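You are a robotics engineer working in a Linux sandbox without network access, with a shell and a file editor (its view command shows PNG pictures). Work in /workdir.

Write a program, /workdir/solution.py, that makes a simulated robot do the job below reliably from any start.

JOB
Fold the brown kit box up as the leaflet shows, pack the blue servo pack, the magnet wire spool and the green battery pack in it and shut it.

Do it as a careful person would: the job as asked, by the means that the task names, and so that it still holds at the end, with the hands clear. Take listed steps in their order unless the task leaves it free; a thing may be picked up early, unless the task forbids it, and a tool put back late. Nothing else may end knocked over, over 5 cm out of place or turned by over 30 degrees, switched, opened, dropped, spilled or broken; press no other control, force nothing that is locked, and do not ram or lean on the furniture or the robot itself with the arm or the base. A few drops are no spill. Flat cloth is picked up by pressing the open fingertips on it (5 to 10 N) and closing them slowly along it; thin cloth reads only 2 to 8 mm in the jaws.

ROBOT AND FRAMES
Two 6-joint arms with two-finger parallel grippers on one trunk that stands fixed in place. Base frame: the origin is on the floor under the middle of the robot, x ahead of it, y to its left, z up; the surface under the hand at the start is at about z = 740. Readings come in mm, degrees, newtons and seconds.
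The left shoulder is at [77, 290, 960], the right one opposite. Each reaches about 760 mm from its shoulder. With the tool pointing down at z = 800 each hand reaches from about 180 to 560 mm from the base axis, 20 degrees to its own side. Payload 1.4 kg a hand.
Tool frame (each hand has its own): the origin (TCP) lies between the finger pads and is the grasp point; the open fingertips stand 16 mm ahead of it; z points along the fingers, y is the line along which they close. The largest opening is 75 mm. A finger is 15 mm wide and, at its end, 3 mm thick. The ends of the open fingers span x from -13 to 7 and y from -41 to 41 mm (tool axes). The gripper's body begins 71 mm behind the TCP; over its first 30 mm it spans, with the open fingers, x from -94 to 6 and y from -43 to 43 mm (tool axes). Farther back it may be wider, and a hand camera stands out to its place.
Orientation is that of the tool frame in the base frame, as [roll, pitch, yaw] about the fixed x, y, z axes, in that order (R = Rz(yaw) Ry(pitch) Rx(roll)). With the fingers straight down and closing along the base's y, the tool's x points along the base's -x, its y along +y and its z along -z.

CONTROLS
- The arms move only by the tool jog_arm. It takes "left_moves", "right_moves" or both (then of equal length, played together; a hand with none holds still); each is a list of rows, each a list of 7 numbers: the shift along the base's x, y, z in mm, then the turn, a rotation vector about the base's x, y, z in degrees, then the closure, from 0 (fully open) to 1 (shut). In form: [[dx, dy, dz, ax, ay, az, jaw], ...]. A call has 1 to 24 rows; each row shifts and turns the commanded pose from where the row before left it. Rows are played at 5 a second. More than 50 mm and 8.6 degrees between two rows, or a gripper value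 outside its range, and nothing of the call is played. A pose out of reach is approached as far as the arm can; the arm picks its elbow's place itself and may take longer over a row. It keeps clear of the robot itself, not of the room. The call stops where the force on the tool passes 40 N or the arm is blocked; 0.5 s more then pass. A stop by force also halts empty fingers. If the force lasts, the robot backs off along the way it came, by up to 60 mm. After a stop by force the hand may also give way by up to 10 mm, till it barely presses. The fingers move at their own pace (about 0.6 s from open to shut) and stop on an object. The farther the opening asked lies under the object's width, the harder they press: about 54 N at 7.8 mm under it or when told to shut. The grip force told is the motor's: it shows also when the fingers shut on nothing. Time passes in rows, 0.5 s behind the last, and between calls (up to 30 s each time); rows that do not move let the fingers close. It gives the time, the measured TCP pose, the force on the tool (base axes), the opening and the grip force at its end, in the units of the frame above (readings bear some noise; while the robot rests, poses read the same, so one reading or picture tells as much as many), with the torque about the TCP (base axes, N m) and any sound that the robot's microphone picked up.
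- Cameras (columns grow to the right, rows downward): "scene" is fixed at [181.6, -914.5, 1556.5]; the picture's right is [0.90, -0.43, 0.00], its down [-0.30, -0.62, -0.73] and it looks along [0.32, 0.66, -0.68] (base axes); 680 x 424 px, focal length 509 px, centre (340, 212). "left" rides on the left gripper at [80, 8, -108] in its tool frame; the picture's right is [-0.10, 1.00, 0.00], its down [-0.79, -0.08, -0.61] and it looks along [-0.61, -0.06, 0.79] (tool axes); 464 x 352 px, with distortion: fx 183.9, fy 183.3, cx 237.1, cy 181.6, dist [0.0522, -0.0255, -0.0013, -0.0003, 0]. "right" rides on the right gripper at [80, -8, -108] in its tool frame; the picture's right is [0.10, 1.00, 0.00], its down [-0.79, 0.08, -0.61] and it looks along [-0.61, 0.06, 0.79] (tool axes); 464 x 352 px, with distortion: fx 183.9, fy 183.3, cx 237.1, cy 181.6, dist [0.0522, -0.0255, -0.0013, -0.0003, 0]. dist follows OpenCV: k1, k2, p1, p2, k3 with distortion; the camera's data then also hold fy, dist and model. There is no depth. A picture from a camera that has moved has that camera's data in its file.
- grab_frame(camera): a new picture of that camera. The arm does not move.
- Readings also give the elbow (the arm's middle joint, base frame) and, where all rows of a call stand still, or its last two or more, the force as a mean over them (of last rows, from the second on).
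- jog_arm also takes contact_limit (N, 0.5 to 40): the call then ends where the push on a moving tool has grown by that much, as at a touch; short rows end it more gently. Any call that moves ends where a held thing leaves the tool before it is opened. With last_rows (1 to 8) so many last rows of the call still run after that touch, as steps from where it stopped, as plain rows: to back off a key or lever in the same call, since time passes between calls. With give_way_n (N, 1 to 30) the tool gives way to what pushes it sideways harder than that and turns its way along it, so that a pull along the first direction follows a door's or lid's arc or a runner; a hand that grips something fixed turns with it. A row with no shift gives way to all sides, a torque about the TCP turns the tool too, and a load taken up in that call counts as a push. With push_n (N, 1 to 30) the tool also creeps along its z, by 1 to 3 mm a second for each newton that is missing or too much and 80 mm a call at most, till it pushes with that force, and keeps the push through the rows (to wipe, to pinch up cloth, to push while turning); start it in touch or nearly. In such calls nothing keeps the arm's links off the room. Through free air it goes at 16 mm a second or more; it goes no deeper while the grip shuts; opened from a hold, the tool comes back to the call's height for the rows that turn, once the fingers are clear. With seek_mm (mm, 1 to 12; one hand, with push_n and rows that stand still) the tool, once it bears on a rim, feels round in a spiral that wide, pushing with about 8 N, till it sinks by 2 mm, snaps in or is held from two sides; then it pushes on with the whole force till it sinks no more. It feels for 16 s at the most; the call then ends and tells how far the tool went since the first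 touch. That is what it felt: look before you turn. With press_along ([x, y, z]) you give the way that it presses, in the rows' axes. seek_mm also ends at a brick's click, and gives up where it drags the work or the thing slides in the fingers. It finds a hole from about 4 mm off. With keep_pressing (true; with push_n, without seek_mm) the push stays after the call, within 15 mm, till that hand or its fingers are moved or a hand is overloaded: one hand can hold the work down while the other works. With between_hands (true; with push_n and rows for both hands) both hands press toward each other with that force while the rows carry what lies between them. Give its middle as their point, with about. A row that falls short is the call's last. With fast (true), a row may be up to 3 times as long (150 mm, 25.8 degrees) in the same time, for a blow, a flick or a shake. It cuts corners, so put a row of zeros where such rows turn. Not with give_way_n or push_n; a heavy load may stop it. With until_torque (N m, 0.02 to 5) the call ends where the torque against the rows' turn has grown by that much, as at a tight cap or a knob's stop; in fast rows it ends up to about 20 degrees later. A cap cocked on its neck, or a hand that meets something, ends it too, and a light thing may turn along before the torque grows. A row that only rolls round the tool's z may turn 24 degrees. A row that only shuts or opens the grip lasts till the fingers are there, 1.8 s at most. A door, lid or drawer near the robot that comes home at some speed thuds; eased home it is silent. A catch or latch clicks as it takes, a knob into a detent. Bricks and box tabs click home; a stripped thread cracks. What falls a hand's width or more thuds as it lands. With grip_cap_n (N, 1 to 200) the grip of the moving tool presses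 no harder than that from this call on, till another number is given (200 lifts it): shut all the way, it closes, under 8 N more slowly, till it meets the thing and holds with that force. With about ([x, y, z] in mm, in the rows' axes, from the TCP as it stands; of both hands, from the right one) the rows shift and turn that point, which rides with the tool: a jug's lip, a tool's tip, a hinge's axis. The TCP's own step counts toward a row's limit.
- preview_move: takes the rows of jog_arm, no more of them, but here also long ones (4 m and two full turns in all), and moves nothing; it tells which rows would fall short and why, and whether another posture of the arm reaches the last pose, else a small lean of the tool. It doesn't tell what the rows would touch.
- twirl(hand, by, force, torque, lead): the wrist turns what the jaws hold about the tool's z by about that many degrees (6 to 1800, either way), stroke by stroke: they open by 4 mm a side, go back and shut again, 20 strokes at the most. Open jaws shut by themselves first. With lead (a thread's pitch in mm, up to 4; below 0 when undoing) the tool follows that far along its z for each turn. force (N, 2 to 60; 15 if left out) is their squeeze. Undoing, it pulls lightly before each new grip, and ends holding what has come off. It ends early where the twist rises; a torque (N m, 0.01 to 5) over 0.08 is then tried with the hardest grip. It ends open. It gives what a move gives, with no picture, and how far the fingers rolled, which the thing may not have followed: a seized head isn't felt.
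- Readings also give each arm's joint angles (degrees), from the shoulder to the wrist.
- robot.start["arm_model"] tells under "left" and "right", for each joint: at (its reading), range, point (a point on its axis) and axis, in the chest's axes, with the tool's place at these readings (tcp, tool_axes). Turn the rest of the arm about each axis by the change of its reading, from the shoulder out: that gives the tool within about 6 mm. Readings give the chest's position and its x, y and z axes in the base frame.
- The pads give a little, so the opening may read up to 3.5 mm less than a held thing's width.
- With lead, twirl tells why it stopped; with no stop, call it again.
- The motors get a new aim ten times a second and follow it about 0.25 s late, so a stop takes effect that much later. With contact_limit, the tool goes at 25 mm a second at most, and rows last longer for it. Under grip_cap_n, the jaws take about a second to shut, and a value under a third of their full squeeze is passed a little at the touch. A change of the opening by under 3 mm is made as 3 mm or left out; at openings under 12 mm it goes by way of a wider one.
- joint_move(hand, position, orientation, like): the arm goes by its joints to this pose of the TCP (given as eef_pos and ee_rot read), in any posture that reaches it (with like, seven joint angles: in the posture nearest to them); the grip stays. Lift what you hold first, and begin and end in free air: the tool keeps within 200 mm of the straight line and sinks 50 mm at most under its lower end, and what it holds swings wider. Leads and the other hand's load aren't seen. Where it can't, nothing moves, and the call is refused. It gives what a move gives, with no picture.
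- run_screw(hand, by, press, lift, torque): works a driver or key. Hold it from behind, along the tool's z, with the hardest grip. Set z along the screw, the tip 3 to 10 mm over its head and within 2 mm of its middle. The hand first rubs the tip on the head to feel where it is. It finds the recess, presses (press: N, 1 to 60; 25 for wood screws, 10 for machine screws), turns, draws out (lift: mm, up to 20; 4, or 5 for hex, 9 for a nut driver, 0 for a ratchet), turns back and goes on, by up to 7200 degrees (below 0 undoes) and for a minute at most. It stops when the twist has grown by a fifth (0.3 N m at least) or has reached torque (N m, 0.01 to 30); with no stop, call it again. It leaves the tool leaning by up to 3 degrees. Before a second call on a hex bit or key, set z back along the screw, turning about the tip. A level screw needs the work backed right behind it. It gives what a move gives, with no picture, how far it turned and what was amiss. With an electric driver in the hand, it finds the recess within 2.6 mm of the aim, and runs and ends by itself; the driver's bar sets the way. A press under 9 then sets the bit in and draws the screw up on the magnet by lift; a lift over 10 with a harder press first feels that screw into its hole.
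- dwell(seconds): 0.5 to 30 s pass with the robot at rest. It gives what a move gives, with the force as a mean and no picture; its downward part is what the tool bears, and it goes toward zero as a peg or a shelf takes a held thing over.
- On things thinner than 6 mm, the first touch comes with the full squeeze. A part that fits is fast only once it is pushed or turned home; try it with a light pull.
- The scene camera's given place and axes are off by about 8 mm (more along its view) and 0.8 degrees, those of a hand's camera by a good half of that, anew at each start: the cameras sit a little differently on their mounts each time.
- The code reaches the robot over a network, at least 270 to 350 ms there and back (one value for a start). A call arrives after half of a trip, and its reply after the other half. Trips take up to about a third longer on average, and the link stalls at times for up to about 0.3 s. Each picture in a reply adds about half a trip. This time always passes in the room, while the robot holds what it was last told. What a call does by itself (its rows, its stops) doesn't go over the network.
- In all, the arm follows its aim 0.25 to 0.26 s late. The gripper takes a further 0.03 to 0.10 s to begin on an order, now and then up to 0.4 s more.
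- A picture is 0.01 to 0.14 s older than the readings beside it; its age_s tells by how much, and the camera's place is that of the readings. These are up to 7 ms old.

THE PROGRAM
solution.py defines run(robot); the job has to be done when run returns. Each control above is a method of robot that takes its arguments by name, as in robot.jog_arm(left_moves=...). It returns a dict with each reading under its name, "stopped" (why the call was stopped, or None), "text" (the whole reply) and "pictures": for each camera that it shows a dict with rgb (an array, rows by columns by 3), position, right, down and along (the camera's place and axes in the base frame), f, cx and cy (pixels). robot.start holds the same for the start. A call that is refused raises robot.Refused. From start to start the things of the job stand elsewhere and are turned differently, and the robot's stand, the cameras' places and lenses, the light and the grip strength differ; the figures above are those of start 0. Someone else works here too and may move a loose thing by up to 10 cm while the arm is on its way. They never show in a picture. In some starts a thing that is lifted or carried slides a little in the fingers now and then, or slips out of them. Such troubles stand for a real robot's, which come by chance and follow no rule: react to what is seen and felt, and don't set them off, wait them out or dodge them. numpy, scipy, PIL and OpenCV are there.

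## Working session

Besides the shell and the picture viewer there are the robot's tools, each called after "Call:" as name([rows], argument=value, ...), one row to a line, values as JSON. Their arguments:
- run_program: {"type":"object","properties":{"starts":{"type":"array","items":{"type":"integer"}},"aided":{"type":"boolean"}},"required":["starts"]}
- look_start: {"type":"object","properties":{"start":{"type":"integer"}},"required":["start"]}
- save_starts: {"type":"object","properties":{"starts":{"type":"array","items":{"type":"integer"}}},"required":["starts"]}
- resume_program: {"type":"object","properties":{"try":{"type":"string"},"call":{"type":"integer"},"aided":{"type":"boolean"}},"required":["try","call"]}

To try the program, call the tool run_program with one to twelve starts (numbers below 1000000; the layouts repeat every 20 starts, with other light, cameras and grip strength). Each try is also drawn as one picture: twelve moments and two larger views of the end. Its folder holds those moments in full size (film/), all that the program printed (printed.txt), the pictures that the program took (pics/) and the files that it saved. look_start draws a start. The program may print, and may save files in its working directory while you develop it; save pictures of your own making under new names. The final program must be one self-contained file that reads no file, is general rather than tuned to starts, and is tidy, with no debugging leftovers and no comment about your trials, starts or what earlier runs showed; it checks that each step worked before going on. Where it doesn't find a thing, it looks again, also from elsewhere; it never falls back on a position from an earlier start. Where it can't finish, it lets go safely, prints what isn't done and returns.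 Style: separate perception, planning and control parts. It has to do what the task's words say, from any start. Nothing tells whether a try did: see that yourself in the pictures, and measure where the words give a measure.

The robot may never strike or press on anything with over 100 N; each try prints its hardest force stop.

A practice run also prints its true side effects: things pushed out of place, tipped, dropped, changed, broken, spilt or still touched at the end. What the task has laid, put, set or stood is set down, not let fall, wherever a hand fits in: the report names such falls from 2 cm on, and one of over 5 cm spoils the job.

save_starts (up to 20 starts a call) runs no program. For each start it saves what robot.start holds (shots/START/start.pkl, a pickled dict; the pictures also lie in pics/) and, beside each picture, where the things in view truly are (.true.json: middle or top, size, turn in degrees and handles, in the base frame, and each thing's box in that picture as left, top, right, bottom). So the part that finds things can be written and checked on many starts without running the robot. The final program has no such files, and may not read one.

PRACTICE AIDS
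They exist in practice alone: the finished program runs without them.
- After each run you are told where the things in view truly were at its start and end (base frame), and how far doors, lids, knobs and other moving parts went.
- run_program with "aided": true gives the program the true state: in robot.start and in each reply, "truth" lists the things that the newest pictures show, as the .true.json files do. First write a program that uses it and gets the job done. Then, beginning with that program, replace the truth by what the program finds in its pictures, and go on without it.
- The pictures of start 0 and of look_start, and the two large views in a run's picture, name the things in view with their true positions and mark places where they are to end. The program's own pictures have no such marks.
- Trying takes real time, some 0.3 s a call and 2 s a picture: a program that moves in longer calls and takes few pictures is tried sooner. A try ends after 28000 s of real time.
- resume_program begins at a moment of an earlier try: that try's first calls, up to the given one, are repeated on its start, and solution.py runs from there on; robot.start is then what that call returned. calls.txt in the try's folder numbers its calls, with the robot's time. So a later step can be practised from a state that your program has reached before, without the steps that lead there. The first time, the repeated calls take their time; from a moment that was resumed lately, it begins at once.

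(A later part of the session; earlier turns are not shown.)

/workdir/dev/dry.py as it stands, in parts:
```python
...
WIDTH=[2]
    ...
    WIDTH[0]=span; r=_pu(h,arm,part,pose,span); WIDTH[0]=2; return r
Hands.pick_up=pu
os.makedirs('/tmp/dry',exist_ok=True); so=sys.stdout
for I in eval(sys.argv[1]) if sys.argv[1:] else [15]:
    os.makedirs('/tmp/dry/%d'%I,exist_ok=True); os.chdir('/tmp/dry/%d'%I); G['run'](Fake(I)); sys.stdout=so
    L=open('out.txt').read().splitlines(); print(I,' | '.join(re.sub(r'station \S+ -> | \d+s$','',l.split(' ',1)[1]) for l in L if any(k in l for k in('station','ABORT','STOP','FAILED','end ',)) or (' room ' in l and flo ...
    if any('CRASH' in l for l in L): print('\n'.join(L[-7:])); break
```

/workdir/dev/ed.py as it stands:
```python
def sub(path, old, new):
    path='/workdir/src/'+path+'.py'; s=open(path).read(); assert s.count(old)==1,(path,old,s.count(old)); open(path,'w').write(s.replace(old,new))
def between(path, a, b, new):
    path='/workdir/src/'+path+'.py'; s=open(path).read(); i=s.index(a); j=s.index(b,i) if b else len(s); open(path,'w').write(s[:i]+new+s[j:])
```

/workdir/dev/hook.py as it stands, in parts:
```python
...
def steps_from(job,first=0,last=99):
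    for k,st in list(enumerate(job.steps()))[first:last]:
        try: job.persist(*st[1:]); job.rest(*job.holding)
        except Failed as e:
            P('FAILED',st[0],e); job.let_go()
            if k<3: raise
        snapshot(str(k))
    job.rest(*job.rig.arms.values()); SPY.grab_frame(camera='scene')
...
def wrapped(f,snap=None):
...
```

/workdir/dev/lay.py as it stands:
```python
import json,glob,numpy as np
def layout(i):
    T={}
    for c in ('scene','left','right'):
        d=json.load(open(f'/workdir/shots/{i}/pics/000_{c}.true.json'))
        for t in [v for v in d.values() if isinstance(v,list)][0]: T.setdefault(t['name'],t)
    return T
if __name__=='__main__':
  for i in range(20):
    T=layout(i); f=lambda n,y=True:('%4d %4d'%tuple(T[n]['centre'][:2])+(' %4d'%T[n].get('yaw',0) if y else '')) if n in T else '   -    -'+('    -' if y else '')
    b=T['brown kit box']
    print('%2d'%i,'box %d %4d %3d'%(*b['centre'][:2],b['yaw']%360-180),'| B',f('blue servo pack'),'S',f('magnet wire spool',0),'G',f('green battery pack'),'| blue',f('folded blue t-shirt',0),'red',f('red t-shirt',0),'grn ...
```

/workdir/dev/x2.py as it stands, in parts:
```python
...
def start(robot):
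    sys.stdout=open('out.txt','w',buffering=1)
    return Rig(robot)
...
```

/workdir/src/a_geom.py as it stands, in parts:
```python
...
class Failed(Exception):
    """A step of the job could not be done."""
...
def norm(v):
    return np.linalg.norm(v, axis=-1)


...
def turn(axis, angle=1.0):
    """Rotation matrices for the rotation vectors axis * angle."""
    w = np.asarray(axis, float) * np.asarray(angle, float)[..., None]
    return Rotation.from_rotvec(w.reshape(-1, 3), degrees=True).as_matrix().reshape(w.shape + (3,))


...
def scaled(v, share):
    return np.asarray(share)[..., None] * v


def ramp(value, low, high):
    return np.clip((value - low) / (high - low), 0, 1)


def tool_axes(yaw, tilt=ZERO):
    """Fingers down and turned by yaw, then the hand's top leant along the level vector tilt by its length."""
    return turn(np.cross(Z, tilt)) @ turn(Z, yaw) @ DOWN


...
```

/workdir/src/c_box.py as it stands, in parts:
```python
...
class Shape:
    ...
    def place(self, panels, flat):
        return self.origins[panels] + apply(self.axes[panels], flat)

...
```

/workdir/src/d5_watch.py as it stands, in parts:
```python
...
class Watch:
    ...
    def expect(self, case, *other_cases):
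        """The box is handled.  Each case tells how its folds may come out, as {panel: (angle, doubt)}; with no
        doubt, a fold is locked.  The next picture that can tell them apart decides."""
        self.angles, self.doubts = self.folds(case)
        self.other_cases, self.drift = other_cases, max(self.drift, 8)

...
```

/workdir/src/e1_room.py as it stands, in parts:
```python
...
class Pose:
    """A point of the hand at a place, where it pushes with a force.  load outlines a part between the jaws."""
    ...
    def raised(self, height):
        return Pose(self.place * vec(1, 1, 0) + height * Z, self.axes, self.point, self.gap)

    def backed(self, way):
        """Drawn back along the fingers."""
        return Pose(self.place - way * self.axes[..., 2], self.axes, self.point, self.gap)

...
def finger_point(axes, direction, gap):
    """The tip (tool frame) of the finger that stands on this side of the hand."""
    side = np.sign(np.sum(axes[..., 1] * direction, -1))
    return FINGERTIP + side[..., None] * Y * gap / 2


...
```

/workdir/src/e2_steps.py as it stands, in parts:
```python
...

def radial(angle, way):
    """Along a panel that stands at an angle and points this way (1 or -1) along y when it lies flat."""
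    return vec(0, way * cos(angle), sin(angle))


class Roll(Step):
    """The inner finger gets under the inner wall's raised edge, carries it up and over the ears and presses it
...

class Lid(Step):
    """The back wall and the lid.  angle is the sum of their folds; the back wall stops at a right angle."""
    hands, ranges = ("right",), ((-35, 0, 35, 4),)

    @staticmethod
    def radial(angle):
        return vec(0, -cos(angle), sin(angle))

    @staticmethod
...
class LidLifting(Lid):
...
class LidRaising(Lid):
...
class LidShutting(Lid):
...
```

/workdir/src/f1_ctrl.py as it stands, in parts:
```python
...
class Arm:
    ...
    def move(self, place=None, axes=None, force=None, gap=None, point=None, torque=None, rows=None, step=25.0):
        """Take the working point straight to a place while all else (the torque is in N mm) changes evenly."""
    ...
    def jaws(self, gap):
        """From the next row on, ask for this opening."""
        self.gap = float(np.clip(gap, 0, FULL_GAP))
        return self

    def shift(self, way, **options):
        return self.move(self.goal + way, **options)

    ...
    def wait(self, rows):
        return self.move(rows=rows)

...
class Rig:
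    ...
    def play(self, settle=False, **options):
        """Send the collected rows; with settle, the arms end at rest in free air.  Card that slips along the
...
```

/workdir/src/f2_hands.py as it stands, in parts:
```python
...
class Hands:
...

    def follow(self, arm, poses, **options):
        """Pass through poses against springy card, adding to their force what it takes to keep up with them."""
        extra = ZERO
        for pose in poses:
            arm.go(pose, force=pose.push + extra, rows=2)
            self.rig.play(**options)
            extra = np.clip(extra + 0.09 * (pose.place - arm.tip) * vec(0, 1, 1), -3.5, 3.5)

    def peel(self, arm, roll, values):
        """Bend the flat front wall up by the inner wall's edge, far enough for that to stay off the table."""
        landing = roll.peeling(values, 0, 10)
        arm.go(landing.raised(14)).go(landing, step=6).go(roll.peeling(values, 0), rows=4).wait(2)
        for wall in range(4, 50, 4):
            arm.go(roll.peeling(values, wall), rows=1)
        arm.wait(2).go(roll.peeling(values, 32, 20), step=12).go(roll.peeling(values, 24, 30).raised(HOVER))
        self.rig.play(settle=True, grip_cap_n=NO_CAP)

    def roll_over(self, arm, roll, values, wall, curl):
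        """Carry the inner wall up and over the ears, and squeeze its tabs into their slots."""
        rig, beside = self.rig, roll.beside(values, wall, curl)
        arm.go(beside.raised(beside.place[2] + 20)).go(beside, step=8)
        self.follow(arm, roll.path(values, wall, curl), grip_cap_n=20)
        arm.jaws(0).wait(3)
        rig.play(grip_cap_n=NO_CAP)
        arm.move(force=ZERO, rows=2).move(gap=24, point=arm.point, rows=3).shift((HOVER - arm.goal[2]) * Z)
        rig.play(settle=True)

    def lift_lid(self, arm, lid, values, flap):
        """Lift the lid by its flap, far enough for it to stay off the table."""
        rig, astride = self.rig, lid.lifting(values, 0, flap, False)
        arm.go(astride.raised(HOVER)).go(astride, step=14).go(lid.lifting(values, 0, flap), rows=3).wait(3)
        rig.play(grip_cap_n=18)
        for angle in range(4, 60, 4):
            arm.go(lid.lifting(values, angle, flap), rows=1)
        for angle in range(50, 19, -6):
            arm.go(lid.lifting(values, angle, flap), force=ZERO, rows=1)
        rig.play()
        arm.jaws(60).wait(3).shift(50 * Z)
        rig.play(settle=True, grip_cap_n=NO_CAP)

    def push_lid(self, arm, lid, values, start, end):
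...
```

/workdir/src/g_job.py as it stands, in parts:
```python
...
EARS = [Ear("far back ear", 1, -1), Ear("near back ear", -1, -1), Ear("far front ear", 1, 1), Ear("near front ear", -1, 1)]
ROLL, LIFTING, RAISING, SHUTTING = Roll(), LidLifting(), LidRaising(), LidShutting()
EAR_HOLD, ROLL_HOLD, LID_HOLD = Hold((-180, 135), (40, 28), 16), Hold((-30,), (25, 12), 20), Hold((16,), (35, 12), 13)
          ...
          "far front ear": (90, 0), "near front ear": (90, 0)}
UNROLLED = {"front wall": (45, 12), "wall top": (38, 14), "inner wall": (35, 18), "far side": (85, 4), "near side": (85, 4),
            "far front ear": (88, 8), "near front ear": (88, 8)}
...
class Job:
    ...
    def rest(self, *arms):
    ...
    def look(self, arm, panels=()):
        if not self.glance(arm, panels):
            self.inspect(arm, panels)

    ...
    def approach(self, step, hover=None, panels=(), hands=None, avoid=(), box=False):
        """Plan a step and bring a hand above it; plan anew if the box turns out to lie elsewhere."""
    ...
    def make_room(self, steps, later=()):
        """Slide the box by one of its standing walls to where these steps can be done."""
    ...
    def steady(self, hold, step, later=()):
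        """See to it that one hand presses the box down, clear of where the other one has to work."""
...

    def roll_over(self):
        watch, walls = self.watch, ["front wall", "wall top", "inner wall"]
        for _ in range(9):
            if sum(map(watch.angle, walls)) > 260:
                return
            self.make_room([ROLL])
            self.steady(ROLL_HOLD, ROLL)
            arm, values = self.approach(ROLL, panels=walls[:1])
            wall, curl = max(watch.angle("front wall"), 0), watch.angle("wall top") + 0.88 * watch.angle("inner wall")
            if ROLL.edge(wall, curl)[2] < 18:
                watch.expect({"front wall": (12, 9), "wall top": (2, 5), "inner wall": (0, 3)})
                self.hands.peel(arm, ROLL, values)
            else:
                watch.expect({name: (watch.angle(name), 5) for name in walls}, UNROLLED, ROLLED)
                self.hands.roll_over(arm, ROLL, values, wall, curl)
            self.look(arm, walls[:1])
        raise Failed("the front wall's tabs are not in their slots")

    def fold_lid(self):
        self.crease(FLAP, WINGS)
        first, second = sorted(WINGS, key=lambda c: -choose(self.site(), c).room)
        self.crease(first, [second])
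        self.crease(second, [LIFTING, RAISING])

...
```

```bash
cd /workdir && cat src/d4_table.py && cat src/b_kin.py
```

```text
# =====================================================================================================
# Perception: the parts, and what else stands on the table
# =====================================================================================================

CELL = 4.0
CELLS = np.stack(np.meshgrid(np.arange(80, 860, CELL), np.arange(-600, 600, CELL), [TABLE_Z]), -1)[:, :, 0]
CLUTTER_HEIGHT = 65.0
PART_FOUND = 0.55


def find_part(picture, eye, part):
    """The frame of the part's likeliest place in a picture, and how well it fits there (1 at best)."""
    way, low, high = part.hue
    colour = (ramp(picture.hue @ way, low, high) * ramp(np.abs(picture.hue @ vec(way[1], -way[0])), 0.45, 0.3)).astype(np.float32)
    height, (places, normals) = part.size[2], part.outline()

    def merit(values):
        def at(image, points):
            return sample(image, picture.project(eye, points))

        spin, centre = turn(Z, values[:, 2])[:, None], (values * vec(1, 1, 0) + TABLE_Z * Z)[:, None]
        foot, out = centre + apply(spin, places), apply(spin, normals)
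        faces = ((eye.place - foot) * out).sum(-1) > 0
        rim = foot - part.bevel * out + scaled(Z, np.where(faces, 1, height - part.bevel))
        seen = at(picture.clear, rim)
        if part.round:
            top = foot + height * Z
            band = (at(colour, foot - 2 * out + 7 * Z) - at(colour, foot + 3 * out)) * faces
            hub = np.tanh((at(picture.light, top - 12 * out) - at(picture.light, centre + height * Z)) / 0.7)
            fit = 0.7 * band + 0.45 * hub + 0.2 * (at(picture.table, top - 3 * out) - at(colour, top - 3 * out))
        else:
            fit = sum(at(colour, rim - margin * out) - at(colour, rim + margin * out) for margin in (2, 5)) / 2
        return (fit * seen).sum(-1) / np.maximum(seen.sum(-1), 0.7 * len(places))

    coloured = sample(colour, picture.project(eye, CELLS + height / 2 * Z)) > 0.5
    _, _, stats, centres = cv2.connectedComponentsWithStats(coloured.astype(np.uint8))
    blobs = [CELLS[0, 0] + CELL * vec(*centre, 0) for centre, area in zip(centres, stats[:, 4] * CELL ** 2) if 100 < area < 9000]
    finds = [search(merit, (x - 28, y - 28, -100), (x + 28, y + 28, 100), 320, 6) for x, y, _ in blobs]
    (x, y, yaw), fit = max(finds, key=lambda find: find[1], default=(ZERO, 0.0))
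    return Frame(vec(x, y, TABLE_Z), yaw), fit


def patch(points, margin=0):
    """The cells that the hull of some points covers."""
    mask = np.zeros(CELLS.shape[:2], np.uint8)
    corners = np.round((points - CELLS[0, 0])[:, :2] / CELL).astype(np.int32)
    cv2.fillConvexPoly(mask, cv2.convexHull(corners), 1)
    return cv2.dilate(mask, disc(margin)) > 0


def disc(radius):
    return cv2.getStructuringElement(cv2.MORPH_ELLIPSE, (2 * round(radius / CELL) + 1,) * 2)


class Slab:
    """Something that stands on some cells of the table, up to a height."""

    def __init__(self, cells, top):
        outside, inside = (cv2.distanceTransform(mask.astype(np.uint8), cv2.DIST_L2, 5) for mask in (~cells, cells))
        self.distance, self.top = np.minimum(CELL * (outside - inside + cells - 0.5), 999).astype(np.float32), TABLE_Z + top

    def room(self, points):
        beside = sample(self.distance - 99, (points - CELLS[0, 0])[..., :2] / CELL) + 99
        above = points[..., 2] - self.top
        return np.hypot(np.maximum(beside, 0), np.maximum(above, 0)) + np.minimum(np.maximum(beside, above), 0)


def box_slabs(frame, angles, panels=ALL_PANELS):
    """The standing panels, in layers."""
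    points = Shape(angles).rim_points()
    slabs = []
    for low, high in zip((12, 60, 90, 120, 150), (60, 90, 120, 150, 300)):
        layers = [points[(RIMS.panel == number) & (points[:, 2] > low)] for number in panels]
        layers = [layer for layer in layers if len(layer)]
        if layers:
            top = min(np.vstack(layers)[:, 2].max(), high)
            slabs.append(Slab(np.any([patch(frame.to_base(layer), 4) for layer in layers], 0), top))
    return slabs


def find_clutter(views, frame, parts):
    """All cells but those of the free stretch of table round the blank.  views are pictures with their eyes."""
    blank = Shape(np.zeros(len(PANELS))).rim_points()
    blank = np.any([patch(frame.to_base(blank[RIMS.panel == number]), 8) for number in ALL_PANELS], 0)
    free = [blank] + [patch(place.origin[None], 56) for place in parts]
    for picture, eye in views:
        steep = norm(CELLS - eye.place) < 2.6 * (eye.place[2] - TABLE_Z)
        free.append(steep & (sample(picture.table * picture.clear, picture.project(eye, CELLS)) > 0.6))
    free = cv2.morphologyEx(np.any(free, 0).astype(np.uint8), cv2.MORPH_CLOSE, disc(4))
    labels = cv2.connectedComponents(cv2.morphologyEx(free, cv2.MORPH_OPEN, disc(20)))[1]
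    return Slab(labels != np.bincount(labels[blank]).argmax(), CLUTTER_HEIGHT)

# =====================================================================================================
# The arms: kinematics, compliance and the room they take up.  All of it works on stacks of poses.
# =====================================================================================================

HANDS = ("left", "right")
SHOULDER = {"left": vec(60, 300, 960), "right": vec(60, -300, 960)}
WRIST_TO_TCP = vec(44, 0, 166.25)
UPPER_ARM, FOREARM, WRIST_LINK = vec(0, 0, 264), vec(-60, 0, 245), vec(0, 0, 74)
JOINT_LOW, JOINT_HIGH = vec(-140, -88, 2, -88, -88, -118), vec(140, 118, 175, 88, 88, 118)
JOINT_STIFFNESS = vec(76, 76, 76, 13, 13, 10)       # N m / rad
JOINT_FRICTION = vec(0.25, 1.2, 0.8, 0.9, 0.55, 0.5)  # lag in degrees
FINGERTIP = vec(4, 0, 16)
FULL_GAP = 75.0
SHELF_FRONT, SHELF_BOTTOM, SHELF_TOP = 160.0, 792.0, 864.0

# Balls that outline an arm: link (0 tool, 1 and 2 wrist, 3 forearm, 4 upper arm), centre in its axes, radius.
BALL_PAIRS = [(0, -5, 40, 29, 6), (0, 6, 51, -29, 6), (0, 1, 60, -66, 5), (0, -54, 55, -28, 3), (0, -95, 14, -101, 3),
              (0, -52, 63, -76, 3), (0, -91, 59, -59, 5), (0, -21, 30, -23, 6), (2, -84, 20, -4, 12),
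              (2, -9, 19, -71, 29), (3, -15, 27, -12, 21), (3, 63, 21, -242, 37), (3, 15, 42, -215, 40)]
BALL_SINGLES = [(0, -16, 7, -115, 17), (0, -44, -2, -92, 10), (0, 95, 2, -125, 10), (0, 39, -4, -127, 4),
                (0, 90, -4, -107, 4), (0, -89, 8, -62, 8), (1, -3, 1, 12, 30), (1, -4, -1, -15, 29), (2, 11, 0, 32, 21),
                (2, -68, 0, 11, 29), (2, -67, -1, -21, 31), (2, 0, 0, -58, 46), (2, -39, 0, -29, 31),
                (3, -13, 1, 6, 32), (3, -2, 0, -32, 43), (3, 0, 0, -89, 35), (3, 0, 0, -135, 32), (3, 0, 0, -185, 30),
                (4, 3, 0, -54, 45), (4, 2, 1, -110, 36)]
BALLS = np.vstack([BALL_PAIRS, np.multiply(BALL_PAIRS, [1, 1, -1, 1, 1]), BALL_SINGLES]).astype(float)
BEHIND_FINGERS = (BALLS[:, 0] > 0) | (BALLS[:, 3] < -50)
BALL_REACH = (BALLS[:, 4:] + BALLS[:, 4]).astype(np.float32)


class Chain:
    """The kinematics of one arm.  q are joint angles as the motors read them; the true ones differ by offsets."""

    def __init__(self, hand, offsets=0.0):
        self.hand, self.shoulder, self.offsets = hand, SHOULDER[hand], offsets

    def joints(self, position, axes):
        return self.solve(position, axes)[0]

    def solve(self, position, axes):
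        """Joint angles for TCP poses, and roughly how many mm are left to the end of the arm's range."""
        wrist = position - apply(axes, WRIST_TO_TCP) - self.shoulder
        swing = heading(wrist)
        m = turn(Z, -swing) @ axes
        pitch = np.degrees(np.arctan2(m[..., 0, 2], m[..., 2, 2])) % 360
        r = norm(wrist[..., :2]) - 20 - WRIST_LINK[2] * sin(pitch)
        z = wrist[..., 2] - WRIST_LINK[2] * cos(pitch)
        upper, fore = norm(UPPER_ARM), norm(FOREARM)
        bend = np.arccos(np.clip((r * r + z * z - upper ** 2 - fore ** 2) / (2 * upper * fore), -1, 1))
        lift = np.degrees(np.arctan2(r, z) - np.arctan2(fore * np.sin(bend), upper + fore * np.cos(bend)))
        elbow = np.degrees(bend + np.arctan2(-FOREARM[0], FOREARM[2]))
        q = np.stack([swing, lift, elbow, pitch - lift - elbow, -np.degrees(np.arcsin(np.clip(m[..., 1, 2], -1, 1))),
                      np.degrees(np.arctan2(m[..., 1, 0], m[..., 1, 1]))], -1) - self.offsets
        return q, np.minimum(upper + fore - np.hypot(r, z), joint_room(q))

    def links(self, q):
        """Places and axes of the six joints' links, from the shoulder out."""
        q = q + self.offsets
        axes = [turn(Z, q[..., 0])]
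        for axis, k in ((Y, 1), (Y, 2), (Y, 3), (X, 4), (Z, 5)):
            axes.append(axes[-1] @ turn(axis, q[..., k]))
        places = [self.shoulder + 0 * q[..., :3]]
        for link, offset in zip(axes, (20 * X, UPPER_ARM, FOREARM, WRIST_LINK, ZERO)):
            places.append(places[-1] + apply(link, offset))
        return places, axes

    def tcp(self, q):
        places, axes = self.links(q)
        return places[5] + apply(axes[5], WRIST_TO_TCP), axes[5]

    def deflection(self, q, point, force, torque=ZERO):
        """How far the joints' aim has to lie beyond q for the hand to push with this force at this place."""
        places, axes = self.links(q)
        torques = [np.sum(link[..., k] * (np.cross(point - place, force) + torque), -1)
                   for place, link, k in zip(places, axes, (2, 1, 1, 1, 0, 2))]
        return np.degrees(np.stack(torques, -1) / 1000 / JOINT_STIFFNESS)

    def balls(self, q):
        places, axes = self.links(q)
        origins = np.stack([places[5] + apply(axes[5], WRIST_TO_TCP), places[4], places[4], places[3], places[2]], -2)
        link = BALLS[:, 0].astype(int)
        return origins[..., link, :] + apply(np.stack(axes[:0:-1], -3)[..., link, :, :], BALLS[:, 1:4])


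def joint_room(q):
    return 2 * np.minimum(q - JOINT_LOW, JOINT_HIGH - q).min(-1)


def read_pose(reading, hand):
    return vec(*reading[hand + "_eef_pos"]), Rotation.from_euler("xyz", reading[hand + "_ee_rot"], degrees=True).as_matrix()


def room_to_shelf(centres):
    ahead = np.maximum(centres[..., 0] - SHELF_FRONT, -20)
    beside = np.maximum(centres[..., 2] - SHELF_TOP, SHELF_BOTTOM - centres[..., 2])
    gap = np.where(beside > 0, np.hypot(np.maximum(ahead, 0), beside), np.maximum(ahead, beside))
    return (gap - BALLS[:, 4]).min(-1)


def room_between(a, b):
    a, b = ((centres - SHOULDER["left"]).astype(np.float32) for centres in (a, b))
    square = (a * a).sum(-1)[..., :, None] + (b * b).sum(-1)[..., None, :] - 2 * a @ np.swapaxes(b, -1, -2)
    return (np.sqrt(np.abs(square)) - BALL_REACH).min((-1, -2))
```

```bash
cd /workdir && mkdir -p old/src12 && cp src/*.py old/src12/ && cat > /tmp/e1.py <<'EOF'
exec(open('/workdir/dev/ed.py').read())
between('e2_steps','def radial(angle, way):','class Lid(Step):','''HOOKED = 48.0    # with so much curl, the inner wall can be pressed down from above


def radial(angle):
    """Along a panel at the front that stands at this angle."""
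    return vec(0, cos(angle), sin(angle))


@dataclass(frozen=True)
class Front(Step):
    """A stroke on the front wall, which rests at the angle wall, and on the inner wall; curl is the sum of the two
    folds between them.  A lean above 0 takes the hand's top out of the box."""
    wall: float
    curl: float
    ranges = (-10, 0, 10, 4), (-20, 0, 20, 10)

    @staticmethod
    def corner(wall):
        return vec(0, 74.5, CARD / 2) + 49.2 * radial(wall)

    @classmethod
    def edge(cls, wall, curl):
        return cls.corner(wall) + 6.6 * radial(wall + 0.55 * curl) + 45.7 * radial(wall + curl)

    @staticmethod
    def hand(values, tip, side, lean, gap, force=None):
        """With the tip of its finger on this side along y at a place; for side 0, with the middle between the tips."""
        facing, slide, roll = values
        axes = turn(Y, roll) @ tool_axes(facing)
        return Pose(tip + scaled(X, slide), turn(-X, lean) @ axes, finger_point(axes, side * Y, gap), gap, force)

    def ready(self, values):
        """Just short of the card."""
        raise NotImplementedError

    def path(self, values):
        raise NotImplementedError

    def hover(self, values):
        return self.ready(values).raised(max(self.edge(self.wall, self.curl)[2] + 30, HOVER))

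    def poses(self, *values):
        path = self.path(values)
        return [self.hover(values), self.ready(values), *path[::-(len(path) // 3 + 1)]]


class Peeling(Front):
    """The outer finger's pad lifts the inner wall's edge off the table by friction."""

    def pose(self, values, wall, clear=0.0):
        tip = (self.edge(wall, wall / 2) - CARD / 2 * Z) * vec(1, 1, 0.85) + clear * Y
        return self.hand(values, tip, 1, 14, 30, -np.interp(wall, (0, 20, 46), (7, 4.5, 2)) * Y * (clear == 0) - 4 * Z * (wall == 0))

    def ready(self, values):
        return self.pose(values, 0, 10)

    def path(self, values):
        return [self.pose(values, wall) for wall in range(4, 50, 4)]


class Raising(Front):
    """The shut fingers push the wall square: a straight one near its edge, a hooked one at its corner."""

    def pose(self, values, wall, clear=0.0):
        if self.curl > HOOKED:
            end, angle, push = self.corner(wall), wall, np.interp(wall, (20, 86), (3.5, 5.5))
        else:
            end, angle, push = self.edge(wall, self.curl + 8), wall + self.curl + 8, 2.8
        slope = max(angle, 68)
        tip = end - min(15, end[2] - 3) * radial(slope) + 4.3 * radial(slope - 90) + clear * Y
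        force = push * radial(angle + 90) - 2.5 * ramp(angle, 65, 20) * radial(angle)
        return self.hand(values, tip, 0, 42, 0, force * (clear == 0))

    def ready(self, values):
        return self.pose(values, self.wall - 6 * (self.curl < HOOKED), 20)

    def path(self, values):
        return [self.pose(values, wall) for wall in np.linspace(self.wall, 86, 9)]


class Hooking(Front):
    """The inner wall is gripped, and turned far inward while the front wall is laid on the table."""

    def pose(self, values, wall, angle, gap=0.0, force=None):
        tip = self.edge(wall, angle - wall) - 21 * radial(angle) - 6 * cos(values[0]) * X
        return self.hand(values, tip, 0, np.clip(90 - angle, -46, 44), gap, force)

    def astride(self, values):
        return self.pose(values, self.wall, self.wall + self.curl, 42)

    def ready(self, values):
        return self.astride(values).backed(40)

    def path(self, values):
        steps = (self.wall, min(self.wall, 12), 2), (self.wall + self.curl, 85, 136), (0, 6, 10)
        rows = zip(*[np.interp(np.linspace(0, 1, 22), (0, 0.4, 1), column) for column in steps])
        return [self.pose(values, wall, angle, 0, -press * Z) for wall, angle, press in rows]


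class Tucking(Front):
    """The inner fingertip presses the hooked inner wall over the ears and down against them, while the outer finger
    backs the front wall."""
    # the angles of inner and front wall, the tip's way from the edge, lean, opening, force inward and downward
    course = vec((135, 60, 13, 42, 52, 1, 1), (158, 66, 12, 42, 49, 1.5, 2.8), (175, 73, 11, 40, 45, 2, 3.6),
                 (191, 80, 11, 28, 42, 2.5, 4.2), (211, 85, 10, 14, 38, 1.6, 6.5), (234, 88, 8, 3, 30, 1, 5),
                 (252, 90, 4, 0, 22, 1, 3), (270, 90, 4, 10, 9, 0, 1))

    def pose(self, values, angle, clear=0.0):
        wall, inset, lean, gap, inward, downward = (np.interp(angle, self.course[:, 0], column) for column in self.course.T[1:])
        wall = max(min(wall, angle - self.curl), self.wall)
        tip = self.edge(wall, angle - wall) - inset * radial(angle) - (CARD / 2 + clear) * radial(angle + 90)
        return self.hand(values, tip, -1, lean, max(gap, 54 * (clear > 0)), -(inward * Y + downward * Z) * (clear == 0))

    def ready(self, values):
        return self.pose(values, self.wall + self.curl, 18)

    def path(self, values):
        return [self.pose(values, angle) for angle in np.arange(270, min(self.wall + self.curl, 200), -11)[::-1]]


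def front_stroke(wall, curl):
    """What is to be done next to a front wall that rests so."""
    if curl > HOOKED:
        return Tucking(wall, curl) if wall > 38 else Raising(wall, curl)
    if wall + curl > 34:
        return Hooking(wall, curl)
    return Raising(wall, curl) if Front.edge(wall, curl)[2] > 18 else Peeling(wall, curl)


''')
between('f2_hands','    def follow(self','    def lift_lid(','''    def follow(self, arm, poses, **options):
        """Pass through poses against springy card, adding to their force what it takes to keep up with them."""
        extra = ZERO
        for pose in poses:
            for _ in range(3):
                arm.go(pose, force=pose.push + extra, rows=2)
                self.rig.play(**options)
                miss = (pose.place - arm.tip) * vec(0, 1, 1)
                extra = np.clip(extra + 0.09 * miss, (0, -4, -8), (0, 3.5, 3.5))
                if norm(miss) < 8:
                    break

    def peel_front(self, arm, stroke, values):
        """Bend the flat front wall up by the inner wall's edge, far enough for that to stay off the table."""
        landing = stroke.ready(values)
        arm.go(landing.raised(14)).go(landing, step=6).go(stroke.pose(values, 0), rows=4).wait(2)
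        for pose in stroke.path(values):
            arm.go(pose, rows=1)
        arm.wait(2).go(stroke.pose(values, 32, 20), step=12).go(stroke.pose(values, 24, 30).raised(HOVER))
        self.rig.play(settle=True, grip_cap_n=NO_CAP)

    def raise_front(self, arm, stroke, values):
        beside = stroke.ready(values)
        arm.go(beside.raised(beside.place[2] + 20)).go(beside, step=8)
        self.follow(arm, stroke.path(values), grip_cap_n=20)
        for wall in (76, 64, 52, 40):
            arm.go(stroke.pose(values, wall, (86 - wall) / 3), rows=1)
        arm.shift(35 * Z)
        self.rig.play(settle=True, grip_cap_n=NO_CAP)

    def hook_front(self, arm, stroke, values):
        """Tells whether the inner wall was between the fingers."""
        rig, last = self.rig, stroke.astride(values)
        arm.go(stroke.ready(values)).go(last, step=10).move(gap=0, rows=3).wait(3)
        rig.play(grip_cap_n=26)
        held = arm.width > CARD / 3
        if held:
            for pose in stroke.path(values):
                arm.go(pose, torque=-20 * pose.push[2] * X, rows=1)
            arm.wait(4)
            rig.play()
            last = stroke.pose(values, 22, 88, 42)
            arm.go(last, gap=0, torque=ZERO, rows=10)
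        arm.go(last, rows=3).wait(1).go(last.backed(45), step=15)
        rig.play(settle=True, grip_cap_n=26)
        return held

    def tuck_front(self, arm, stroke, values):
        """Tells whether the tabs seem to have gone into their slots."""
        rig, upright = self.rig, stroke.hand(values, vec(0, 71, 11), 0, 0, 0)
        rig.clicked = False
        arm.go(stroke.ready(values), step=12)
        self.follow(arm, stroke.path(values), grip_cap_n=30)
        arm.jaws(0).wait(3).go(upright, rows=4).wait(2)
        rig.play(grip_cap_n=NO_CAP)
        squeezed = 2 * CARD < arm.width < 4 * CARD
        arm.move(gap=26, rows=3).wait(1).go(upright.raised(HOVER), gap=26, step=15)
        rig.play(settle=True)
        return rig.clicked or squeezed

''')
between('g_job','    def roll_over(self):','    def fold_lid(','''    def front_stroke(self):
        wall, top, inner = map(self.watch.angle, FRONT_FOLDS)
        return front_stroke(max(wall, 0), top + inner)

    def work_front(self, arm, stroke, values):
        watch, hands = self.watch, self.hands
        unchanged = {name: (watch.angle(name), 5) for name in FRONT_FOLDS}
        if isinstance(stroke, Peeling):
            watch.expect({**unchanged, "front wall": (12, 9)})
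            hands.peel_front(arm, stroke, values)
        elif isinstance(stroke, Raising):
            watch.expect({**unchanged, "front wall": (42, 14)})
            hands.raise_front(arm, stroke, values)
        elif isinstance(stroke, Hooking):
            watch.expect(unchanged, CURLED)
            if hands.hook_front(arm, stroke, values):
                watch.expect(CURLED)
        else:
            watch.expect(UNROLLED)
            if hands.tuck_front(arm, stroke, values):
                watch.expect(UNROLLED, ROLLED)

    def roll_over(self):
        for _ in range(16):
            if sum(map(self.watch.angle, FRONT_FOLDS)) > 260:
                return
            self.make_room(ROLLING)
            planned = self.front_stroke()
            if isinstance(planned, Hooking):
                self.rest(*self.holding)
            else:
                self.steady(ROLL_HOLD, planned, [ROLLING[1] if isinstance(planned, Peeling) else ROLLING[3]])
            arm, values = self.approach(planned, panels=["front wall"])
            stroke = self.front_stroke()
            if type(stroke) is type(planned):
                self.work_front(arm, stroke, values)
                self.look(arm, ["front wall"])
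        raise Failed("the front wall's tabs are not in their slots")

''')
sub('g_job','ROLL, LIFTING, RAISING, SHUTTING = Roll(), LidLifting(), LidRaising(), LidShutting()','''FRONT_FOLDS = "front wall", "wall top", "inner wall"
ROLLING = Peeling(0, 0), Raising(15, 3), Hooking(46, 5), Tucking(48, 62)
LIFTING, RAISING, SHUTTING = LidLifting(), LidRaising(), LidShutting()''')
sub('g_job','''UNROLLED = {"front wall": (45, 12), "wall top": (38, 14), "inner wall": (35, 18), "far side": (85, 4), "near side": (85, 4),''','''CURLED = {"front wall": (24, 14), "wall top": (42, 14), "inner wall": (15, 10)}
UNROLLED = {"front wall": (45, 18), "wall top": (55, 14), "inner wall": (30, 18), "far side": (85, 4), "near side": (85, 4),''')
EOF
python /tmp/e1.py && cat > solution.py <<'EOF'
exec(open('/workdir/dev/hook.py').read())
VERBOSE={'raise_front','hook_front','tuck_front','shut_lid'}
def main(job):
    steps_from(job)
run=wrapped(main)
EOF
python dev/dry.py "[15,3]"; grep -n "FRONT\|PRESS_DOWN\|station\|TOW" /tmp/dry/15/out.txt | cut -c1-120
```

```text
15 (371,19,-15) -65>24 | FAILED rolling the front wall over the front wall's tabs are not in their slots | (421,52,-19) -2>23 | (292,8,1) 9>23 | PRESS_DOWN  l 16 28 -6 23 22 4 room 0 | (331,-74,5) -2>24 | PICK_UP blue servo pack l [0, 0] -2 -0 -1 0 3 -1 room 7 44 | SET_DOWN  l [0, 0] -2 -0 -1 0 3 -1 room 7 | end  cpu 45  t=576/1342
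3 (356,30,2) -16>24 | (342,5,-15) -21>24 | FAILED rolling the front wall over the front wall's tabs are not in their slots | (371,57,-13) -14>24 | PRESS_DOWN  l 16 -22 2 -145 -12 6 room 4 | (331,-74,5) -54>24 | PICK_UP blue servo pack l [180, 0] 5 -1 1 0 3 -2 room 7 44 | SET_DOWN  l [180, 0] 5 -1 1 0 3 -2 room 7 | end  cpu 89  t=553/1263
23:98/272 PRESS_DOWN  l 135 8 15 12 -3 6 room 24
26:112/316 PRESS_DOWN  r -180 -3 0 4 -0 -2 room 24
30:125/361 station (370,62,1) -> (371,19,-15) -65>24 3s
31:126/366 TOW  l ['near side', (87.0), 0] -0 0 room 24
32:131/386 PRESS_DOWN  r -30 16 -5 163 -3 -14 room 23
33:133/391 PEEL_FRONT  l 0 -0 -0 room 24
34:136/402 RAISE_FRONT  l 0 1 1 room 20
47:152/431 HOOK_FRONT  l 0 -0 -1 room 24
51:158/453 PRESS_DOWN  r -30 -18 3 73 -20 -28 room 17
52:160/458 RAISE_FRONT  l 0 -0 -0 room 24
65:173/478 TUCK_FRONT  l 0 1 5 room 21
87:195/512 TUCK_FRONT  l 0 -1 3 room 15
105:213/540 TUCK_FRONT  l 0 -1 3 room 15
122:230/567 TUCK_FRONT  l 0 -1 3 room 15
139:247/594 TUCK_FRONT  l 0 -1 3 room 15
156:264/621 TUCK_FRONT  l 0 -1 3 room 15
173:281/649 TUCK_FRONT  l 0 -1 3 room 15
190:298/676 TUCK_FRONT  l 0 -1 3 room 15
207:315/703 TUCK_FRONT  l 0 -1 3 room 15
224:332/730 TUCK_FRONT  l 0 -1 3 room 15
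241:349/757 TUCK_FRONT  l 0 -1 3 room 15
258:366/784 TUCK_FRONT  l 0 -1 3 room 15
278:384/814 station (371,19,-15) -> (421,52,-19) -2>23 2s
279:386/822 TOW  l ['near side', (85.0), 0] -0 0 room 24
317:512/1161 station (421,52,-19) -> (292,8,1) 9>23 1s
318:514/1169 TOW  l ['front wall', (45.0), 180] -0 0 room 24
319:518/1182 PRESS_DOWN  l 16 28 -6 23 22 4 room 0
322:526/1209 station (292,8,1) -> (331,-74,5) -2>24 1s
323:530/1220 TOW  l ['front wall', (45.0), 180] -0 0 room 24
```

```bash
cd /workdir && python - <<'EOF'
s=open('dev/dry.py').read()
s=s.replace("Hands.pick_up=pu\n","""Hands.pick_up=pu
_tf=Hands.tuck_front
def tf(*a):
    WIDTH[0]=8; r=_tf(*a); WIDTH[0]=2; return r
Hands.tuck_front=tf
""")
open('dev/dry.py','w').write(s)
s=open('dev/hook.py').read()
s+='''
def find_snap(pattern):
    def f(robot):
        c=[(abs(pickle.load(open(p,'rb'))['reading']['time_s']-robot.start.get('time_s',0))+norm(vec(*pickle.load(open(p,'rb'))['reading']['left_eef_pos'])-robot.start.get('left_eef_pos',0))/50,p) for p in glob.glob('/workdir/runs/'+pattern)]
        d,p=min(c); print('snap',p,d,list(robot.start)); open('base.txt','w').write(str(pickle.load(open(p,'rb'))['n'])); open('snapfrom.txt','w').write(p); return p
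    return f
'''
open('dev/hook.py','w').write(s)
EOF
ls runs/064_start12 | head -20; sed -n 158,164p runs/064_start12/calls.txt | cut -c1-150; grep -B2 "snapshot 2" runs/064_start*/out.txt | cut -c1-150; python dev/dry.py "[15]"
```

```text
calls.txt
film
film.png
log.pkl
out.txt
pics
printed.txt
snap_0.pkl
snap_1.pkl
snap_2.pkl
snap_3.pkl
snap_4.pkl
solution.py
158 381.6 s jog_arm
159 381.9 s grab_frame
160 384.1 s jog_arm
161 387.2 s jog_arm
162 392.5 s jog_arm
163 392.8 s grab_frame
164 397.5 s jog_arm
runs/064_start12/out.txt-154/366 FOLD_EAR near front ear l 90 0 room 24 82 -4
runs/064_start12/out.txt-159/382  see l m0.91/97 (349,87,-4) z+2 T(358,90,-3) nfe 85/85(2)
runs/064_start12/out.txt:161/387 == snapshot 2
--
runs/064_start15/out.txt-177/438 FOLD_EAR near front ear l 90 7 room 24 86 -10
runs/064_start15/out.txt-182/453  see l m0.96/111 (355,75,4) z+2 T(353,70,3) nfe 85/86(2)
runs/064_start15/out.txt:184/459 == snapshot 2
--
runs/064_start17/out.txt-150/352 FOLD_EAR near front ear l 90 0 room 24 88 -7
runs/064_start17/out.txt-155/367  see l m0.94/87 (362,89,-1) z+4 T(366,84,-1) nfe 87/85(2)
runs/064_start17/out.txt:157/373 == snapshot 2
--
runs/064_start18/out.txt-160/395 FOLD_EAR near front ear l 90 7 room 24 87 -7
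runs/064_start18/out.txt-165/410  see l m0.95/110 (365,-43,-8) z+1 T(372,-35,-8) nfe 87/86(2)
runs/064_start18/out.txt:167/415 == snapshot 2
--
runs/064_start3/out.txt-136/324 FOLD_EAR near front ear l 90 14 room 24 86 -11
runs/064_start3/out.txt-141/339  see l m0.97/122 (357,44,4) z+5 T(367,29,0) nfe 89/86(2)
runs/064_start3/out.txt:143/345 == snapshot 2
--
runs/064_start6/out.txt-142/343 FOLD_EAR near front ear l 90 28 room 24 86 -9
runs/064_start6/out.txt-147/357  see l m0.91/125 (368,19,9) z+4 T(368,11,7) nfe 85/85(2)
runs/064_start6/out.txt:149/363 == snapshot 2
15 (371,19,-15) -65>24 | (421,52,-19) -2>23 | (292,8,1) 9>23 | (331,-74,5) -2>24 | PICK_UP blue servo pack l [0, 0] -2 -0 -1 0 3 -1 room 7 44 | SET_DOWN  l [0, 0] -2 -0 -1 0 3 -1 room 7 | end  cpu 35  t=387/1039
```

```bash
cd /workdir && cat > solution.py <<'EOF'
exec(open('/workdir/dev/hook.py').read())
VERBOSE={'raise_front','hook_front','tuck_front','shut_lid'}
WATCHED=['front wall','wall top','inner wall','far side','near side','far front ear','near front ear']
def main(job):
    steps_from(job,3,4)
run=wrapped(main,find_snap('064_start*/snap_2.pkl'))
EOF
```

```text
(no output)
```

Call:
resume_program(try="064_start12", call=161, aided=true)

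```text
start 12: the program ran to its end; ended at 762 s after 201 calls; force stops 0; side effects: none; picture: runs/065_start12/film.png
truly, at the start (base frame, mm): brown kit box middle [298.0, 78.0, 741.0], turned -145.0 degrees; blue servo pack middle [551.0, 172.0, 752.0], turned 88.0 degrees; brown kit box inside top [299.0, 77.0, 743.0], turned -145.0 degrees; magnet wire spool middle [535.0, 24.0, 751.0], turned -67.0 degrees; green battery pack middle [553.0, -116.0, 751.0], turned 123.0 degrees; brown kit box right back ear middle [266.0, -65.0, 741.0], turned to 0.0 degrees (shut 90.0, open 0.0); brown kit box right lid wing middle [330.0, -139.0, 741.0], turned to 0.0 degrees (shut 90.0, open 0.0); brown kit box right side middle [209.0, 16.0, 741.0], turned to -0.0 degrees (shut 90.0, open 0.0); brown kit box back wall middle [355.0, -3.0, 741.0], turned to -0.0 degrees (shut 90.0, open 0.0); brown kit box lid middle [409.0, -80.0, 741.0], turned to 0.0 degrees (shut 90.0, open 0.0); brown kit box front wall middle [241.0, 160.0, 741.0], turned to -0.0 degrees (shut 90.0, open 0.0); brown kit box wall top middle [225.0, 183.0, 741.0], turned to -0.0 degrees (shut 90.0, open 0.0); brown kit box left front ear middle [329.0, 223.0, 741.0], turned to -0.0 degrees (shut 90.0, open 0.0); brown kit box inner wall middle [209.0, 205.0, 741.0], turned to 0.0 degrees (shut 90.0, open 0.0); brown kit box left side middle [387.0, 140.0, 741.0], turned to -0.0 degrees (shut 90.0, open 0.0); brown kit box right front ear middle [151.0, 99.0, 741.0], turned to -0.0 degrees (shut 90.0, open 0.0)
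truly, at the end (base frame, mm): brown kit box middle [356.0, 59.0, 742.0], turned 174.0 degrees; blue servo pack middle [551.0, 172.0, 752.0], turned 88.0 degrees; brown kit box inside top [356.0, 58.0, 743.0], turned 174.0 degrees; magnet wire spool middle [606.0, -34.0, 751.0], turned -57.0 degrees; green battery pack middle [555.0, -120.0, 751.0], turned 129.0 degrees; folded blue t-shirt middle [346.0, -351.0, 771.0], turned -89.0 degrees; red t-shirt middle [295.0, 402.0, 775.0], its own corners (two of the hem, then the upper outer ends) [[249.0, 396.0, 743.0], [290.0, 389.0, 741.0], [341.0, 330.0, 741.0], [275.0, 504.0, 741.0]], the middle of its top edge [348.0, 416.0, 747.0], 20% lying open; folded blue t-shirt middle [349.0, -347.0, 750.0], turned -92.0 degrees; brown kit box lid flap middle [325.0, -222.0, 742.0], turned to 0.0 degrees (shut 90.0, open 0.0); brown kit box inner wall middle [369.0, 176.0, 797.0], turned to 63.2 degrees (shut 90.0, open 0.0); brown kit box wall top middle [369.0, 177.0, 771.0], turned to 1.1 degrees (shut 90.0, open 0.0); brown kit box right front ear middle [306.0, 139.0, 770.0], turned to 85.3 degrees (shut 90.0, open 0.0); brown kit box front wall middle [366.0, 154.0, 755.0], turned to 34.1 degrees (shut 90.0, open 0.0); brown kit box lid middle [335.0, -133.0, 742.0], turned to -0.0 degrees (shut 90.0, open 0.0); brown kit box right lid wing middle [237.0, -125.0, 742.0], turned to 0.1 degrees (shut 90.0, open 0.0); brown kit box left lid wing middle [432.0, -146.0, 742.0], turned to 0.3 degrees (shut 90.0, open 0.0)
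truly, parts that move: brown kit box right back ear turns from 90 (shut) to 0 (open) degrees: 0 at the start, -22.3 to 158.5 on the way, 85.6 at the end; brown kit box right lid wing turns from 90 (shut) to 0 (open) degrees: 0 at the start, 0 to 0.1 on the way, 0.1 at the end; brown kit box right side turns from 90 (shut) to 0 (open) degrees: -0 at the start, -0 to 146.6 on the way, 82.3 at the end; brown kit box back wall turns from 90 (shut) to 0 (open) degrees: -0 at the start, -1.2 to 0.3 on the way, 0 at the end; brown kit box lid turns from 90 (shut) to 0 (open) degrees: 0 at the start, -0.3 to 1.1 on the way, -0 at the end; brown kit box front wall turns from 90 (shut) to 0 (open) degrees: -0 at the start, -0.7 to 82 on the way, 34.1 at the end; brown kit box wall top turns from 90 (shut) to 0 (open) degrees: -0 at the start, -0.5 to 13.2 on the way, 1.1 at the end; brown kit box left front ear turns from 90 (shut) to 0 (open) degrees: -0 at the start, -29.2 to 154.2 on the way, 83.7 at the end
```

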